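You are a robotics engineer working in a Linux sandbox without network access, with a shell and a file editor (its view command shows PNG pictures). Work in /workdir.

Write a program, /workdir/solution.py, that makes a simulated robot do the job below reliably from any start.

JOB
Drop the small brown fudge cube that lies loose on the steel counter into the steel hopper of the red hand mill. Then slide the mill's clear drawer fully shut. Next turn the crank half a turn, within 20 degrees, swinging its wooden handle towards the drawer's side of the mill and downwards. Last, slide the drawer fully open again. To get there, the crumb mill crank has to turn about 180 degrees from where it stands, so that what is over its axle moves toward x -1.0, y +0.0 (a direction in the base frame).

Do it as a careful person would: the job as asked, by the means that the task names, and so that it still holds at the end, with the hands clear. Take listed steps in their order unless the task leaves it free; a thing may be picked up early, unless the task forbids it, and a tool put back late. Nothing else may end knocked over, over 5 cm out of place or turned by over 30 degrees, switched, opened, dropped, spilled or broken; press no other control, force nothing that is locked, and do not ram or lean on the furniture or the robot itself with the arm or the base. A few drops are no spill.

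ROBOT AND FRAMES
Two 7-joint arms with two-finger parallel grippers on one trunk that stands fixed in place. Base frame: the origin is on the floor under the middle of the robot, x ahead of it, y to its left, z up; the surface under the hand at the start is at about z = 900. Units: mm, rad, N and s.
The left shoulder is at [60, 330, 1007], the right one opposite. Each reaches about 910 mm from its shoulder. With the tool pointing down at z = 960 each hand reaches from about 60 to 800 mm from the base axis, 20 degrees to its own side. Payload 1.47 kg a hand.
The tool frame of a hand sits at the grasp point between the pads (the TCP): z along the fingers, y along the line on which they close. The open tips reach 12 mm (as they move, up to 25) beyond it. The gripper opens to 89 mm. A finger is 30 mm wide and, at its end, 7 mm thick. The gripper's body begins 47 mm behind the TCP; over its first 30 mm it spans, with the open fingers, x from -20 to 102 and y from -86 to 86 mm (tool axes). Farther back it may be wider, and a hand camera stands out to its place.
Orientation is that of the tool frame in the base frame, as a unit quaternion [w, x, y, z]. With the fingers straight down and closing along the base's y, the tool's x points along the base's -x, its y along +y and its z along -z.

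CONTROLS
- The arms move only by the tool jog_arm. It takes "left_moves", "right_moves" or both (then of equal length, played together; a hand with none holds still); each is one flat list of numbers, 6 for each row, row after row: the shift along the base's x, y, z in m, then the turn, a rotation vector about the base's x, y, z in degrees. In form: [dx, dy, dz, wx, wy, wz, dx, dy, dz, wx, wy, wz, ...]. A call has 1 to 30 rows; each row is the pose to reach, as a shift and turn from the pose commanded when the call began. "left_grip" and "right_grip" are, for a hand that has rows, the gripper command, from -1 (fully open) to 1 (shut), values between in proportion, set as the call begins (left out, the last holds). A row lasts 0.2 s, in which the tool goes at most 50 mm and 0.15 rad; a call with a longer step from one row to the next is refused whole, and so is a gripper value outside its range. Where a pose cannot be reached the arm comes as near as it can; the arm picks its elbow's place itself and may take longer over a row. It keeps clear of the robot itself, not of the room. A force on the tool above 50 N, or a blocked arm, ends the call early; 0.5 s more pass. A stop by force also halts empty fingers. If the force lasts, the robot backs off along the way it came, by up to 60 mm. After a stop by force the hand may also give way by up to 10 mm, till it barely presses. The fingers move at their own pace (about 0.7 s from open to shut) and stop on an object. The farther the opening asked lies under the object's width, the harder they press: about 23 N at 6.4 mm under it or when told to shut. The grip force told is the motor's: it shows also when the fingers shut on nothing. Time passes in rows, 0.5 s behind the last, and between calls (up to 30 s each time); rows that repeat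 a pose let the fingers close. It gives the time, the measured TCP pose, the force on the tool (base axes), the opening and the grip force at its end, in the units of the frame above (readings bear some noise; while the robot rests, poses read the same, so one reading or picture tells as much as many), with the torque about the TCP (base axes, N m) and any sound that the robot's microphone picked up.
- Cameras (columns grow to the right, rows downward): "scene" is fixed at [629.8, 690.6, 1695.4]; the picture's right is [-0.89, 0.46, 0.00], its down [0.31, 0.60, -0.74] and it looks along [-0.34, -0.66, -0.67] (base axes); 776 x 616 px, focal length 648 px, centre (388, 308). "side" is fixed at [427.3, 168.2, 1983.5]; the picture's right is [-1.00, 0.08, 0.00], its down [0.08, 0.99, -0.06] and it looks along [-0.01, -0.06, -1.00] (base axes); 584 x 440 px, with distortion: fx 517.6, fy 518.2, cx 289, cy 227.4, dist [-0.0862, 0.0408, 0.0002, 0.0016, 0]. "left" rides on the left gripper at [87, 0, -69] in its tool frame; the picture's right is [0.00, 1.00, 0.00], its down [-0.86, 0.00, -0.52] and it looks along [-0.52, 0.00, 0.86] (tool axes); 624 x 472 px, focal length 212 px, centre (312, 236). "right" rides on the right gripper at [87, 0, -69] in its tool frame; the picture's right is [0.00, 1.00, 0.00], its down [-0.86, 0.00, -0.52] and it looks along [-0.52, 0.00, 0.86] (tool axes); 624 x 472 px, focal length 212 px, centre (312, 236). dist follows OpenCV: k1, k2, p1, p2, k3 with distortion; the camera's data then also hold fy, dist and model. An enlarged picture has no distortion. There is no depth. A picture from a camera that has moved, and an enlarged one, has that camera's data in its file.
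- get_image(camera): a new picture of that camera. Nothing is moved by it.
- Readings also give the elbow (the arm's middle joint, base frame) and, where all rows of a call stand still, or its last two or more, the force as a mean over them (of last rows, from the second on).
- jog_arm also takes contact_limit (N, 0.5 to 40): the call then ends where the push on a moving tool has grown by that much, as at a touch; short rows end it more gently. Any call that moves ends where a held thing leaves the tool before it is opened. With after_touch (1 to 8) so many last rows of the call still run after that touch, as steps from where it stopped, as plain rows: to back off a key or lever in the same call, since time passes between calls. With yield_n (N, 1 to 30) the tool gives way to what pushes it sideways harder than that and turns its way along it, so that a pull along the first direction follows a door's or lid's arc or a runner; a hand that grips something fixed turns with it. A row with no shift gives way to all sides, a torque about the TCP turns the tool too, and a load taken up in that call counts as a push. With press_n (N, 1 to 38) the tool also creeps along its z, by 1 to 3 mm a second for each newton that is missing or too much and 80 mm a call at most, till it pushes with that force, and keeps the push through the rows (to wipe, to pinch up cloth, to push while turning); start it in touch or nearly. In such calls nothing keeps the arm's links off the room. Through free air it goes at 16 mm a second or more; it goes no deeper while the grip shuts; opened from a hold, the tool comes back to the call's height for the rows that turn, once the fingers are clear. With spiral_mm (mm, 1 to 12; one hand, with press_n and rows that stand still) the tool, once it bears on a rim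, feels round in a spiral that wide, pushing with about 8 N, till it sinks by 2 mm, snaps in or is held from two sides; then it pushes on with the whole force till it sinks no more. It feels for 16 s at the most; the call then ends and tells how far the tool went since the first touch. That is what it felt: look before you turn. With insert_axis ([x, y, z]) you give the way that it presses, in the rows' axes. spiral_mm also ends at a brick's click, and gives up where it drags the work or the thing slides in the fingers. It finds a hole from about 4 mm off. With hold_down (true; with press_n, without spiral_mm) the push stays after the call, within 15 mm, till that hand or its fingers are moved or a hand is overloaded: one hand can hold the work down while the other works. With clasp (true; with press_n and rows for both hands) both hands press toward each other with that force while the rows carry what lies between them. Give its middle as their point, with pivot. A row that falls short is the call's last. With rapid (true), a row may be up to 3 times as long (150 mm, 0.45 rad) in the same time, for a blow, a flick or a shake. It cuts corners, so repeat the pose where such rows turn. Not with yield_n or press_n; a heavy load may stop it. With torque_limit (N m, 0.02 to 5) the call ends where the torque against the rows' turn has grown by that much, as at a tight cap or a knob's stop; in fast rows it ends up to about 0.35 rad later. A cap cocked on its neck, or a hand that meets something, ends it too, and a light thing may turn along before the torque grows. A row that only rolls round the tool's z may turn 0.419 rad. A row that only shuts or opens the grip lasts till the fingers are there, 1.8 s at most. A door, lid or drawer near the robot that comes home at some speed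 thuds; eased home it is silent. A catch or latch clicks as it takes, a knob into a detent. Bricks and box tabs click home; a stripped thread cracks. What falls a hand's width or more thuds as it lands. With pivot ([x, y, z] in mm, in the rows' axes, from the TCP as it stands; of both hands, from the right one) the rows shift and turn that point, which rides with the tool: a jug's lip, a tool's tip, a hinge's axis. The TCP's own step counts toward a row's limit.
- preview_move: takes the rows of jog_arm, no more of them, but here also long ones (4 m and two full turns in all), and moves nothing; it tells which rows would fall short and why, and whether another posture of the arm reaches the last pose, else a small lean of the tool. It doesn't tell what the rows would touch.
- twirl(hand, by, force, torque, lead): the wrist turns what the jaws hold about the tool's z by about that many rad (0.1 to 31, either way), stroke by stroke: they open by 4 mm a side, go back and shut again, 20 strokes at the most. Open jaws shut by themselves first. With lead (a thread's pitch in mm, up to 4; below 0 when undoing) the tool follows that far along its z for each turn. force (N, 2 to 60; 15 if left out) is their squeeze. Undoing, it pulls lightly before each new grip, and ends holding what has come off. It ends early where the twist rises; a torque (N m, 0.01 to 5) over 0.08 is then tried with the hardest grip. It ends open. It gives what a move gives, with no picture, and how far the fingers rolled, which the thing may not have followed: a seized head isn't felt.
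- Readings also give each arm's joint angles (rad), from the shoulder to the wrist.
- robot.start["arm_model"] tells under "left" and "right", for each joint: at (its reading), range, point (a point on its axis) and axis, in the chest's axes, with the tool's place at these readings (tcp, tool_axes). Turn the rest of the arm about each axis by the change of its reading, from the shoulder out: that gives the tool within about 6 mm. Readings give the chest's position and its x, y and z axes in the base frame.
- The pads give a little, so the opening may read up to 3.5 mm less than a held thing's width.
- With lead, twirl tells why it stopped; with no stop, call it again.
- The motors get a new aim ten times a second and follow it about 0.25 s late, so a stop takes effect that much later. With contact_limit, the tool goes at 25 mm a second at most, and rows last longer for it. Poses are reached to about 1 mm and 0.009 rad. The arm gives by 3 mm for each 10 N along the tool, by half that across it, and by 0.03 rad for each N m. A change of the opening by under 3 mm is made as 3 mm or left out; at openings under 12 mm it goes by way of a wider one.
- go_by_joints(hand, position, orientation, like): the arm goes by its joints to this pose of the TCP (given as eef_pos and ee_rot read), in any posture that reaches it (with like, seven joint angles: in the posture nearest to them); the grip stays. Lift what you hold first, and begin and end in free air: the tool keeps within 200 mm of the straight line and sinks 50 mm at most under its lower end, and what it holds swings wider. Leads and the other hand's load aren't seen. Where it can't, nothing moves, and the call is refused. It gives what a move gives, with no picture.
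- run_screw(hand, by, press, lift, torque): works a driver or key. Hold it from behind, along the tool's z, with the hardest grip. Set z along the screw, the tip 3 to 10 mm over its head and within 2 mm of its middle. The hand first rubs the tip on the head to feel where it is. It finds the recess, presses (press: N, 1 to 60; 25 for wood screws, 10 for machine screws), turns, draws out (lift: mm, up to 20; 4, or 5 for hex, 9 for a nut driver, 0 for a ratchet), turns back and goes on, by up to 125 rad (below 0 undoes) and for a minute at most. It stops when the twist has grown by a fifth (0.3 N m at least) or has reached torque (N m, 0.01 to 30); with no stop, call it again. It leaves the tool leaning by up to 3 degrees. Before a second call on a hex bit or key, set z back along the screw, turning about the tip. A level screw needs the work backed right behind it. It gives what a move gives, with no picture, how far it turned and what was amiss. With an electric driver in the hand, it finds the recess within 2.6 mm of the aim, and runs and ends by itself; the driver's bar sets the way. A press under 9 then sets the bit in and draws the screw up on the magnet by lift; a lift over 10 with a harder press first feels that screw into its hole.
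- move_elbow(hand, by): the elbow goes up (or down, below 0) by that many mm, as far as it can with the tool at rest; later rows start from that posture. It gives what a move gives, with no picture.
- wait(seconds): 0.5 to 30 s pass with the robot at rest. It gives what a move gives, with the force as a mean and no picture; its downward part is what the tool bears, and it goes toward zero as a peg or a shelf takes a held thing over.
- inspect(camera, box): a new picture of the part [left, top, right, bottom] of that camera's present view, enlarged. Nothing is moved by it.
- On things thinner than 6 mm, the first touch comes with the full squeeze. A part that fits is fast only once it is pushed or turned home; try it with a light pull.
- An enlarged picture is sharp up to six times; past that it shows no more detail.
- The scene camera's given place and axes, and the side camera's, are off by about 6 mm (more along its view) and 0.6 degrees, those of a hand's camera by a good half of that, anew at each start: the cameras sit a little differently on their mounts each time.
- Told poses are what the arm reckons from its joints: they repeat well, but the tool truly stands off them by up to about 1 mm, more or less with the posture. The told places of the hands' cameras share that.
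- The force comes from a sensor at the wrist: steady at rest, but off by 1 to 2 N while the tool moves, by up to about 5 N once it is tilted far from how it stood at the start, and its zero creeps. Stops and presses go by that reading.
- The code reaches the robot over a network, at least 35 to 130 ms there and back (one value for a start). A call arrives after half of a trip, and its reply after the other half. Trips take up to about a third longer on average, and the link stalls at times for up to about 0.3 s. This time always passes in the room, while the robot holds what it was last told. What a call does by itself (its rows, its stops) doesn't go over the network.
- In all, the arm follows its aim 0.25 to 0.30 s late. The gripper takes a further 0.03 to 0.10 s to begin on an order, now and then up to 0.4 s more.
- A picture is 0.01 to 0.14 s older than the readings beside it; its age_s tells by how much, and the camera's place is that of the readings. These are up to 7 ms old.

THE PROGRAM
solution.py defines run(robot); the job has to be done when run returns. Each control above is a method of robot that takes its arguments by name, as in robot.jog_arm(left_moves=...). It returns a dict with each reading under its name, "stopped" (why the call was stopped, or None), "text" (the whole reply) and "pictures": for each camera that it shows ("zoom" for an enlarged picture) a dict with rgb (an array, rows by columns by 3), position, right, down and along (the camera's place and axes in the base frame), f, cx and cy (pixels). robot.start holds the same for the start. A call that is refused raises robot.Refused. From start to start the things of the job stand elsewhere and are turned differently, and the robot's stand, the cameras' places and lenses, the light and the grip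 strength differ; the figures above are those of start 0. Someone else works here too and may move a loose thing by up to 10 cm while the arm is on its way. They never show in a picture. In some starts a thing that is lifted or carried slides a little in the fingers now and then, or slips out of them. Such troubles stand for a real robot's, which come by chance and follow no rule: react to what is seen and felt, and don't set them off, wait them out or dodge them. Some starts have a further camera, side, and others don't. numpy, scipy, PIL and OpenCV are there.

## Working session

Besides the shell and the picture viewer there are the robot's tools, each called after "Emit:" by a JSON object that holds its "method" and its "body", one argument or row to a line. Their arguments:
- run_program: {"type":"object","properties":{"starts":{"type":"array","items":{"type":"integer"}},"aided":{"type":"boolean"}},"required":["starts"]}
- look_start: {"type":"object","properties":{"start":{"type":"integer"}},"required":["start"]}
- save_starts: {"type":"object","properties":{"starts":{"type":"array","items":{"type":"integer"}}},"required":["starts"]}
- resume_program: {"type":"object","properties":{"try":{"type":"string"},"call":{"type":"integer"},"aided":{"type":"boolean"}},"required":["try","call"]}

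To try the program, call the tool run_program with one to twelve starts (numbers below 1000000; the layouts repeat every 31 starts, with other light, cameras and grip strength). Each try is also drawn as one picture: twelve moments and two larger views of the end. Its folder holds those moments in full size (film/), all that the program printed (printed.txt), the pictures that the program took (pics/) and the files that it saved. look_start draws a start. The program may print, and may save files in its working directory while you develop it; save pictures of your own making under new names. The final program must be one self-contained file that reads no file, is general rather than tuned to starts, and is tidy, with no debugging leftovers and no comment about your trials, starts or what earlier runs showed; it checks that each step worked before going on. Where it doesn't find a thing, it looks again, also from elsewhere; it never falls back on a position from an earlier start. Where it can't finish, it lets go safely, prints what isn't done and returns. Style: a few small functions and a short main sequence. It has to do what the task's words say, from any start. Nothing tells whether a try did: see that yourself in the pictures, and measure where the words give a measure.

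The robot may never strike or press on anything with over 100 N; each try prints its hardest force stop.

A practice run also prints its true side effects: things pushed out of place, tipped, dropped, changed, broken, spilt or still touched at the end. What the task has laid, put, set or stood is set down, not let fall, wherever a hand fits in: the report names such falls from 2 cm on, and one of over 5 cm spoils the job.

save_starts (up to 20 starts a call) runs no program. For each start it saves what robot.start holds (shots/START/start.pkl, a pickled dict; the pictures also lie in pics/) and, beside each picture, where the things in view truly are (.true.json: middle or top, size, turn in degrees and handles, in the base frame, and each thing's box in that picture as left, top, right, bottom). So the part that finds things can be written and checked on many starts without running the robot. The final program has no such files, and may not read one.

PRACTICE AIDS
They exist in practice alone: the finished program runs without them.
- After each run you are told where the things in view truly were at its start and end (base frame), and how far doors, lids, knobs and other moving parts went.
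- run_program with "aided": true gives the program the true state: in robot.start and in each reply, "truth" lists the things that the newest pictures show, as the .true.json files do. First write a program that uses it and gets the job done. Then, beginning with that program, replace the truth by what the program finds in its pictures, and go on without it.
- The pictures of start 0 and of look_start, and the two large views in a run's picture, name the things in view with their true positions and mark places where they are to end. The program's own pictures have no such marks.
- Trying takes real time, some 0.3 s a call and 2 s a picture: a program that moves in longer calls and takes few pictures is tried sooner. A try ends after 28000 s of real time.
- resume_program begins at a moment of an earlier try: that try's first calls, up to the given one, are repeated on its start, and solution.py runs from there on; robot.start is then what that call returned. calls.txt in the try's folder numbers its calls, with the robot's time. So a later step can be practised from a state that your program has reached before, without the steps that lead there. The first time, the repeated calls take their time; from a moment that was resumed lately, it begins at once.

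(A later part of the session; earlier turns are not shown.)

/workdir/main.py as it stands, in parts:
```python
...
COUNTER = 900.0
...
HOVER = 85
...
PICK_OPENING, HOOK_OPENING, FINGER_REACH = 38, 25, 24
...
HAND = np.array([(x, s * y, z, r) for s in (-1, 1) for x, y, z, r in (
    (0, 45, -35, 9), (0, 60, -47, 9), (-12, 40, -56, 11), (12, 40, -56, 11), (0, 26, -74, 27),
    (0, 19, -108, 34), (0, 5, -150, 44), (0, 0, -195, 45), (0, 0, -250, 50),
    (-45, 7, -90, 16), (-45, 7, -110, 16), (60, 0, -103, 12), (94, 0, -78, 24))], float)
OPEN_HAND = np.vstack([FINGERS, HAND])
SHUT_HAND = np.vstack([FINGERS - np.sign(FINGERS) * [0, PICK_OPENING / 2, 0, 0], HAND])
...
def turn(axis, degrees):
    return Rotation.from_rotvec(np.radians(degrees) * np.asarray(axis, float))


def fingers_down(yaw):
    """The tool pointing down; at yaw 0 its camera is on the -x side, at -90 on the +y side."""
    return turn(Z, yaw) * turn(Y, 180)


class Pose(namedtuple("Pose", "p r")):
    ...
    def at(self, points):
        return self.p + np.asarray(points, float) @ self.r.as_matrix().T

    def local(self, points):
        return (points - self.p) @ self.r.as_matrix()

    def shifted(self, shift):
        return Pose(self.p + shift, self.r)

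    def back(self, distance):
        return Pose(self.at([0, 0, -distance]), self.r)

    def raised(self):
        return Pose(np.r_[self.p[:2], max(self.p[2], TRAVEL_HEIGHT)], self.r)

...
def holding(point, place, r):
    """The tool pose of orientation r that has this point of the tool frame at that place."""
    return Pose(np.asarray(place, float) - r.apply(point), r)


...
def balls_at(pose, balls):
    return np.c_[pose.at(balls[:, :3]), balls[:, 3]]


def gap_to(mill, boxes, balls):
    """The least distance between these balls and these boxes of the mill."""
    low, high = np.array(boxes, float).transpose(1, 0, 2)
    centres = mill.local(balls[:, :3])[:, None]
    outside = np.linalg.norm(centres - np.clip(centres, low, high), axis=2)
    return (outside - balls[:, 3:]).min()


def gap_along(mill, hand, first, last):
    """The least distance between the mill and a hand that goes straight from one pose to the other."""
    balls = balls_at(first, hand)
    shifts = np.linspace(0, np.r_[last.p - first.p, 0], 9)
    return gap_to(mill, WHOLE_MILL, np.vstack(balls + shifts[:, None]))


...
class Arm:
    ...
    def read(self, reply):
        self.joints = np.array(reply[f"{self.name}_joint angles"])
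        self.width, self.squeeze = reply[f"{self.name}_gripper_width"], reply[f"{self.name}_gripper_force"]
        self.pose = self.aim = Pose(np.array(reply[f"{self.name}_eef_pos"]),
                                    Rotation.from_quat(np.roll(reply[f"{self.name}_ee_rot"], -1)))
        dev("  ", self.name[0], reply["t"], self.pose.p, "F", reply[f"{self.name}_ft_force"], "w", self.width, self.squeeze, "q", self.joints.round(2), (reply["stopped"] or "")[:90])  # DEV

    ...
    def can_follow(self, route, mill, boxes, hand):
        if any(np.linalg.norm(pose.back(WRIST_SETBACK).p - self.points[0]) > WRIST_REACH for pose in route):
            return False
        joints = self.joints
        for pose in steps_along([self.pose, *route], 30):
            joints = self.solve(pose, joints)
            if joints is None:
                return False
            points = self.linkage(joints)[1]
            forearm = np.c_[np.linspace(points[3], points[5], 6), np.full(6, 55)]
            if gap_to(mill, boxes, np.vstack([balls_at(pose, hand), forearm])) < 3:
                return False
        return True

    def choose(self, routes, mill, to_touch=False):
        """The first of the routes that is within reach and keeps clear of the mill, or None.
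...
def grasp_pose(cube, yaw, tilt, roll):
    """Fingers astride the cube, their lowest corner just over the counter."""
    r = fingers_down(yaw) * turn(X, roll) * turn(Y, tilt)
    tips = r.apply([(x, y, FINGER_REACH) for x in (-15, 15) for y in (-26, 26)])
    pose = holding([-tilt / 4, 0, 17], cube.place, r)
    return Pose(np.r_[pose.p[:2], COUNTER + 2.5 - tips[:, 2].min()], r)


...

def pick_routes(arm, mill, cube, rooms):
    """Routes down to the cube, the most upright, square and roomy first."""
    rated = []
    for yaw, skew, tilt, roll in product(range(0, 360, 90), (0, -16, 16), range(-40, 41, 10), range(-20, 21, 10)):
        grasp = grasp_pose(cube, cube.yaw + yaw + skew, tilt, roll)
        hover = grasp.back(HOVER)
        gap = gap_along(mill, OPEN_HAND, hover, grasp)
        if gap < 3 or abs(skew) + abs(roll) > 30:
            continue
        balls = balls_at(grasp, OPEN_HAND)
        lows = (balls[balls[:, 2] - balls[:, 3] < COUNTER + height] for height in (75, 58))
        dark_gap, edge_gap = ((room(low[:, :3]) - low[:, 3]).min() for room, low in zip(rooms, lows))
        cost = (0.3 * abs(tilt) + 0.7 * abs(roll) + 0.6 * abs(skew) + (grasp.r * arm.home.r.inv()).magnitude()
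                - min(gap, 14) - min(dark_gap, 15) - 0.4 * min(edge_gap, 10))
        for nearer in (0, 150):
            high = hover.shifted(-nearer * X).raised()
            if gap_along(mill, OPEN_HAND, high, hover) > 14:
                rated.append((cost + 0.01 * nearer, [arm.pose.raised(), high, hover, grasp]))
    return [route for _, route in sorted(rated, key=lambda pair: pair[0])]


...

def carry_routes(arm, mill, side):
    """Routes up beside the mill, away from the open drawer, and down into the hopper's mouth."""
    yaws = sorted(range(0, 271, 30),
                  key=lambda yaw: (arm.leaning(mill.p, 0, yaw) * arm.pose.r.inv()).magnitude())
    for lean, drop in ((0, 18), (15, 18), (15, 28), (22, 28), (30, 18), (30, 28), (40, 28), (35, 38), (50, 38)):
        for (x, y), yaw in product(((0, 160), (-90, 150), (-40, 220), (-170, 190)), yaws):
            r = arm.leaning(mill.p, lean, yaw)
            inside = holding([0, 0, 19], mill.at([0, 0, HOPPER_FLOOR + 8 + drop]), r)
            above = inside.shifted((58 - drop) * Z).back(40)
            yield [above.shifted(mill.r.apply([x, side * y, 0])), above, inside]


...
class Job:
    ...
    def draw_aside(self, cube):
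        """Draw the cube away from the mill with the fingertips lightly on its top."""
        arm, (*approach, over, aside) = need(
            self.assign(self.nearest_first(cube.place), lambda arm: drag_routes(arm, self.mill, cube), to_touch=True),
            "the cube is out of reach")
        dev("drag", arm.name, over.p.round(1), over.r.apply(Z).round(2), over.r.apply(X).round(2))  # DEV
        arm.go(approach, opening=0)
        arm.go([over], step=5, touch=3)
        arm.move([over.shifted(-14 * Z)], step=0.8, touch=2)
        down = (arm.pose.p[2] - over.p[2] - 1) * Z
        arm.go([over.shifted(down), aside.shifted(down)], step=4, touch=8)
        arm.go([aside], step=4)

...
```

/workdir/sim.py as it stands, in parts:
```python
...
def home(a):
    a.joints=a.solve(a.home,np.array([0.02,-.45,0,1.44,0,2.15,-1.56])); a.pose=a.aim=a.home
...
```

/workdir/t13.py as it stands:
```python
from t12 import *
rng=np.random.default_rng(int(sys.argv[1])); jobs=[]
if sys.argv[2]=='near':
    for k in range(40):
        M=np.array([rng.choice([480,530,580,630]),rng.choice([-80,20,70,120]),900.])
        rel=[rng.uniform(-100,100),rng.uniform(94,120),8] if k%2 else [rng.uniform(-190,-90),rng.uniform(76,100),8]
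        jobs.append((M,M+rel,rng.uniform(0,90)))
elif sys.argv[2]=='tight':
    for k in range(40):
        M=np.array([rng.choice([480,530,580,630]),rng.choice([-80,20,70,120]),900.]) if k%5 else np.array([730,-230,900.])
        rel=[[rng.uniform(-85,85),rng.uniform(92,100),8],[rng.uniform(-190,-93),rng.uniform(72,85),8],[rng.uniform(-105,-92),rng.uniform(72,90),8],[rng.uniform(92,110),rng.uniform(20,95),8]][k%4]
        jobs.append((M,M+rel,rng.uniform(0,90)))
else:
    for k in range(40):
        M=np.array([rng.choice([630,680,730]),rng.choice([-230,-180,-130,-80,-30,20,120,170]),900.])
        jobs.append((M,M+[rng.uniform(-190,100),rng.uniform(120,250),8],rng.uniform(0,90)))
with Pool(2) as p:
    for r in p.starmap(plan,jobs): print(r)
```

```bash
cd /workdir && python - <<'E'
s=open('main.py').read()
def sub(a,b,new):
    global s
    i=s.index(a); j=s.index(b,i) if b else len(s); s=s[:i]+new+s[j:]
def rep(a,b):
    global s
    assert a in s,a
    s=s.replace(a,b)
sub('def pick_routes','def carry_routes','''def ways_down(arm, mill, hand, goal):
    """Routes that end along the fingers at a low pose, coming from straight above or from nearer the robot."""
    hover = goal.back(HOVER)
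    for nearer in (0, 150):
        high = hover.shifted(-nearer * X).raised()
        if gap_along(mill, hand, high, hover) > 14:
            yield [arm.pose.raised(), high, hover, goal]


def pick_routes(arm, mill, cube, rooms):
    """Routes down to the cube, the most upright, square and roomy first."""
    rated = []
    for yaw, skew, tilt, roll in product(range(0, 360, 90), (0, -16, 16, -32, 32, 45),
                                         range(-30, 51, 10), range(-20, 21, 10)):
        if roll and abs(skew) + abs(roll) > 30:
            continue
        grasp = grasp_pose(cube, cube.yaw + yaw + skew, tilt, roll)
        gap = gap_along(mill, OPEN_HAND, grasp.back(HOVER), grasp)
        if gap > 3:
            balls = balls_at(grasp, OPEN_HAND)
            lows = (balls[balls[:, 2] - balls[:, 3] < COUNTER + height] for height in (75, 58))
            dark_gap, edge_gap = ((room(low[:, :3]) - low[:, 3]).min() for room, low in zip(rooms, lows))
            cost = (0.3 * abs(tilt) + 0.7 * abs(roll) + skew ** 2 / 28 + (grasp.r * arm.home.r.inv()).magnitude()
                    - min(gap, 14) - min(dark_gap, 15) - 0.4 * min(edge_gap, 10))
            rated.append((cost, grasp))
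    for _, grasp in sorted(rated, key=lambda pair: pair[0]):
        yield from ways_down(arm, mill, OPEN_HAND, grasp)


def drag_routes(arm, mill, cube):
    """Routes that bring the shut fingertips just over the cube's top, and from there away from the mill."""
    away = mill.r.apply([0, np.copysign(45, mill.local(cube.place)[1]), 0])
    for outward, lean, bearing, yaw in product((0, 0.1), range(0, 41, 10), range(0, 360, 30), range(0, 360, 30)):
        r = turn(Z, bearing) * turn(Y, lean) * fingers_down(yaw)
        lowest = np.sign(r.inv().apply(-Z).round(2)) * [15, 7, FINGER_REACH]
        over = holding(lowest, cube.place + outward * away + (cube.size[2] / 2 + 8) * Z, r)
        if gap_along(mill, SHUT_HAND, over.back(HOVER), over.shifted(-8 * Z)) > 4:
            yield from ([*route, over.shifted(away)] for route in ways_down(arm, mill, SHUT_HAND, over))


''')
rep('''            if gap_to(mill, boxes, np.vstack([balls_at(pose, hand), forearm])) < 3:
                return False
''','''            if gap_to(mill, boxes, np.vstack([balls_at(pose, hand), forearm])) < 3:
                return False
            if (pose.at(HAND[:, :3])[:, 2] - HAND[:, 3]).min() < COUNTER + 15:
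                return False
''')
rep("down = (arm.pose.p[2] - over.p[2] - 1) * Z","down = (arm.pose.p[2] - over.p[2] - 1.6) * Z")
open('main.py','w').write(s)
t=open('t13.py').read()
t=t.replace("else:\n","""elif sys.argv[2]=='seven':
    for k in range(40):
        M=np.array([730,-230,900.]); a=rng.uniform(-0.3,np.pi+0.3); d=rng.uniform(50,100)
        jobs.append((M,M+[5+d*np.cos(a),130+d*np.sin(a),8],rng.uniform(0,90)))
else:
""")
open('t13.py','w').write(t)
E
python -c "import main"; cp main.py solution.py; timeout 560 python t13.py 1 seven | cut -c1-130
```

```text
[ 730. -230.] [  1. 227.] 13 right z[ 0.33  0.08 -0.94] x[0.92 0.21 0.34] roll0 skew-0 carry [ 0.37  0.06 -0.93] 0.2s
[ 730. -230.] [-60. 123.] 38 right z[ 0.21 -0.27 -0.94] x[-0.58  0.74 -0.34] roll0 skew0 carry [ 0.37  0.06 -0.93] 0.2s
[ 730. -230.] [-61. 154.] 49 right z[-0. -0. -1.] x[ 0.65  0.76 -0.  ] roll0 skew-0 carry [ 0.37  0.06 -0.93] 0.2s
[ 730. -230.] [ 91. 113.] 48 right z[ 0.57 -0.51 -0.64] x[ 0.48 -0.43  0.77] roll0 skew0 carry [ 0.37  0.06 -0.93] 0.2s
[ 730. -230.] [ 58. 202.] 27 right z[ 0.44  0.23 -0.87] x[0.77 0.4  0.5 ] roll0 skew-0 carry [ 0.37  0.06 -0.93] 0.2s
[ 730. -230.] [ 15. 186.] 36 right z[ 0.28  0.2  -0.94] x[0.76 0.56 0.34] roll0 skew0 carry [ 0.37  0.06 -0.93] 0.3s
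[ 730. -230.] [ 62. 158.] 68 right z[ 0.46 -0.19 -0.87] x[-0.8   0.33 -0.5 ] roll0 skew-0 carry [ 0.37  0.06 -0.93] 0.2s
[ 730. -230.] [ 59. 181.] 88 right z[ 0.5  -0.02 -0.87] x[-0.87  0.03 -0.5 ] roll0 skew0 carry [ 0.37  0.06 -0.93] 0.2s
[ 730. -230.] [-80. 117.] 49 right z[ 0.13 -0.11 -0.98] x[-0.74  0.65 -0.17] roll0 skew-0 carry [ 0.37  0.06 -0.93] 0.2s
[ 730. -230.] [ 48. 169.] 87 right z[ 0.34 -0.02 -0.94] x[-0.94  0.04 -0.34] roll-0 skew-0 carry [ 0.37  0.06 -0.93] 0.2s
[ 730. -230.] [  2. 186.] 56 right z[ 0.28 -0.19 -0.94] x[-0.78  0.52 -0.34] roll-0 skew-0 carry [ 0.37  0.06 -0.93] 0.2s
[ 730. -230.] [-64. 171.] 83 right z[-0. -0. -1.] x[ 0.13  0.99 -0.  ] roll-0 skew0 carry [ 0.37  0.06 -0.93] 0.3s
[ 730. -230.] [ 81. 118.] 41 right z[ 0.44 -0.28 -0.85] x[-0.51  0.71 -0.49] roll10 skew-0 carry [ 0.37  0.06 -0.93] 0.2s
[ 730. -230.] [ 87. 125.] 77 right z[ 0.57 -0.4  -0.72] x[0.8  0.04 0.6 ] roll20 skew0 carry [ 0.37  0.06 -0.93] 0.3s
[ 730. -230.] [-16. 189.] 76 right z[ 0.17 -0.04 -0.98] x[-0.95  0.25 -0.17] roll0 skew0 carry [ 0.37  0.06 -0.93] 0.2s
[ 730. -230.] [  2. 205.] 68 right z[ 0.13  0.32 -0.94] x[0.36 0.87 0.34] roll-0 skew-0 carry [ 0.37  0.06 -0.93] 0.2s
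[ 730. -230.] [ 93. 153.] 61 right z[ 0.56 -0.31 -0.77] x[ 0.67 -0.37  0.64] roll0 skew-0 carry [ 0.37  0.06 -0.93] 0.2s
[ 730. -230.] [-47. 158.] 72 right z[ 0.17 -0.05 -0.98] x[-0.94  0.3  -0.17] roll0 skew0 carry [ 0.37  0.06 -0.93] 0.2s
[ 730. -230.] [ 54. 152.] 77 right z[ 0.33 -0.08 -0.94] x[-0.92  0.21 -0.34] roll0 skew-0 carry [ 0.37  0.06 -0.93] 0.2s
[ 730. -230.] [-87. 150.] 42 right z[ 0. -0. -1.] x[-0.68  0.74 -0.  ] roll0 skew-0 carry [ 0.37  0.06 -0.93] 0.2s
[ 730. -230.] [ 43. 163.] 58 right z[ 0.42 -0.26 -0.87] x[-0.74  0.46 -0.5 ] roll0 skew0 carry [ 0.37  0.06 -0.93] 0.2s
[ 730. -230.] [-62. 192.] 25 right z[ 0.16  0.07 -0.98] x[0.89 0.42 0.17] roll0 skew0 carry [ 0.37  0.06 -0.93] 0.2s
[ 730. -230.] [ 77. 170.] 72 right z[ 0.48 -0.15 -0.87] x[-0.83  0.26 -0.5 ] roll0 skew-0 carry [ 0.37  0.06 -0.93] 0.2s
[ 730. -230.] [-52. 121.] 43 right z[ 0.23 -0.25 -0.94] x[-0.65  0.68 -0.34] roll0 skew-0 carry [ 0.37  0.06 -0.93] 0.2s
[ 730. -230.] [-66. 137.] 53 right z[ 0. -0. -1.] x[-0.8  0.6 -0. ] roll-0 skew0 carry [ 0.37  0.06 -0.93] 0.2s
[ 730. -230.] [ 87. 113.] 83 right z[ 0.59 -0.49 -0.64] x[ 0.5  -0.41  0.77] roll0 skew-32 carry [ 0.37  0.06 -0.93] 0.3s
[ 730. -230.] [-84. 162.] 59 right z[-0. -0. -1.] x[ 0.51  0.86 -0.  ] roll0 skew-0 carry [ 0.37  0.06 -0.93] 0.3s
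[ 730. -230.] [ 77. 181.] 19 right z[ 0.52  0.02 -0.85] x[0.79 0.36 0.49] roll10 skew0 carry [ 0.37  0.06 -0.93] 0.3s
[ 730. -230.] [-45. 147.] 74 right z[ 0.17 -0.05 -0.98] x[ 0.27  0.96 -0.  ] roll10 skew-0 carry [ 0.37  0.06 -0.93] 0.2s
[ 730. -230.] [ 70. 151.] 29 right z[ 0.38  0.01 -0.93] x[-0.42  0.89 -0.16] roll20 skew-0 carry [ 0.37  0.06 -0.93] 0.3s
[ 730. -230.] [-34. 174.] 36 right z[ 0.14  0.1  -0.98] x[0.8  0.57 0.17] roll-0 skew0 carry [ 0.37  0.06 -0.93] 0.2s
[ 730. -230.] [ 66. 113.] 38 right z[ 0.43 -0.3  -0.85] x[-0.46  0.74 -0.49] roll10 skew0 carry [ 0.37  0.06 -0.93] 0.2s
[ 730. -230.] [ 86. 138.] 34 right z[ 0.46 -0.1  -0.88] x[-0.43  0.84 -0.32] roll20 skew0 carry [ 0.37  0.06 -0.93] 0.3s
[ 730. -230.] [-57. 185.] 39 right z[ 0.11 -0.14 -0.98] x[-0.62  0.77 -0.17] roll-0 skew0 carry [ 0.37  0.06 -0.93] 0.2s
[ 730. -230.] [-75. 146.] 73 right z[-0. -0. -1.] x[ 0.29  0.96 -0.  ] roll0 skew-0 carry [ 0.37  0.06 -0.93] 0.2s
[ 730. -230.] [ 48. 194.] 18 right z[ 0.33  0.1  -0.94] x[0.9  0.29 0.34] roll0 skew0 carry [ 0.37  0.06 -0.93] 0.2s
[ 730. -230.] [-55. 112.] 23 right z[ 0.13 -0.31 -0.94] x[-0.37  0.86 -0.34] roll0 skew0 carry [ 0.37  0.06 -0.93] 0.2s
[ 730. -230.] [ 68. 128.] 69 right z[ 0.55 -0.36 -0.75] x[ 0.75 -0.17  0.63] roll10 skew0 carry [ 0.37  0.06 -0.93] 0.2s
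[ 730. -230.] [-33. 172.] 34 right z[ 0.14  0.1  -0.98] x[0.82 0.55 0.17] roll0 skew0 carry [ 0.37  0.06 -0.93] 0.2s
[ 730. -230.] [ 29. 210.] 41 right z[ 0.26  0.22 -0.94] x[0.71 0.62 0.34] roll0 skew0 carry [ 0.37  0.06 -0.93] 0.2s
```

```bash
cd /workdir && timeout 280 python t13.py 2 far | cut -c1-130 | grep -v "roll-\?0 skew-\?0"; echo; timeout 280 python t13.py 1 tight | cut -c1-130 | grep -v DRAG
```

```text
[680. -30.] [ 21. 144.] 5 left z[ 0.02 -0.17 -0.98] x[-1.   -0.09 -0.  ] roll-10 skew0 carry [ 0.43 -0.25 -0.87] 1.1s
[730. -80.] [  4. 175.] 57 right z[ 0.46  0.11 -0.88] x[0.41 0.85 0.32] roll20 skew0 carry [ 0.47  0.17 -0.87] 2.0s
[ 730. -130.] [ 78. 181.] 62 right z[ 0.75 -0.15 -0.64] x[ 0.63 -0.13  0.77] roll0 skew16 carry [ 0.36  0.11 -0.93] 1.4s
[730. -30.] [ 32. 173.] 18 right z[ 0.76  0.13 -0.63] x[0.57 0.32 0.75] roll10 skew0 carry [ 0.46  0.2  -0.87] 2.6s
[730. 170.] [ 89. 128.] 19 left z[ 0.29 -0.41 -0.87] x[ 0.49 -0.71  0.5 ] roll0 skew16 carry [ 0.36 -0.09 -0.93] 0.3s
[730. -30.] [ 33. 128.] 17 DRAG left z[ 0.17 -0.3  -0.94] x[ 0.84 -0.45  0.3 ] 2.3s
[730. -80.] [-19. 201.] 62 right z[ 0.3   0.23 -0.93] x[0.38 0.86 0.34] roll10 skew-0 carry [ 0.47  0.17 -0.87] 2.0s

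[630. -80.] [105.  30.] 34 none 1.9s
[ 730. -230.] [107.  29.] 66 none 0.8s
[530. 120.] [106.  22.] 40 none 1.4s
[630.  70.] [-103.   89.] 13 left z[ 0.21 -0.13 -0.97] x[ 0.19 -0.97  0.17] roll-10 skew0 carry [ 0.24 -0.11 -0.97] 1.0s
[580.  70.] [100.  92.] 86 left z[-0.02 -0.34 -0.94] x[ 1.   -0.07 -0.  ] roll20 skew0 carry [ 0.23 -0.12 -0.97] 1.1s
[ 730. -230.] [-181.   82.] 62 right z[ 0.01 -0.17 -0.98] x[-0.06  0.98 -0.17] roll-0 skew32 carry [ 0.37  0.06 -0.93] 0.2s
[530.  20.] [-71.  99.] 55 left z[ 0.49 -0.59 -0.64] x[ 0.41 -0.5   0.77] roll0 skew-16 carry [ 0.22 -0.14 -0.97] 2.0s
[530.  20.] [-17. 100.] 89 left z[-0.01 -0.5  -0.87] x[ 0.02  0.87 -0.5 ] roll-0 skew0 carry [ 0.22 -0.14 -0.97] 1.7s
[ 730. -230.] [106.  41.] 82 none 0.8s
[580. 120.] [94. 56.] 58 none 1.6s
```

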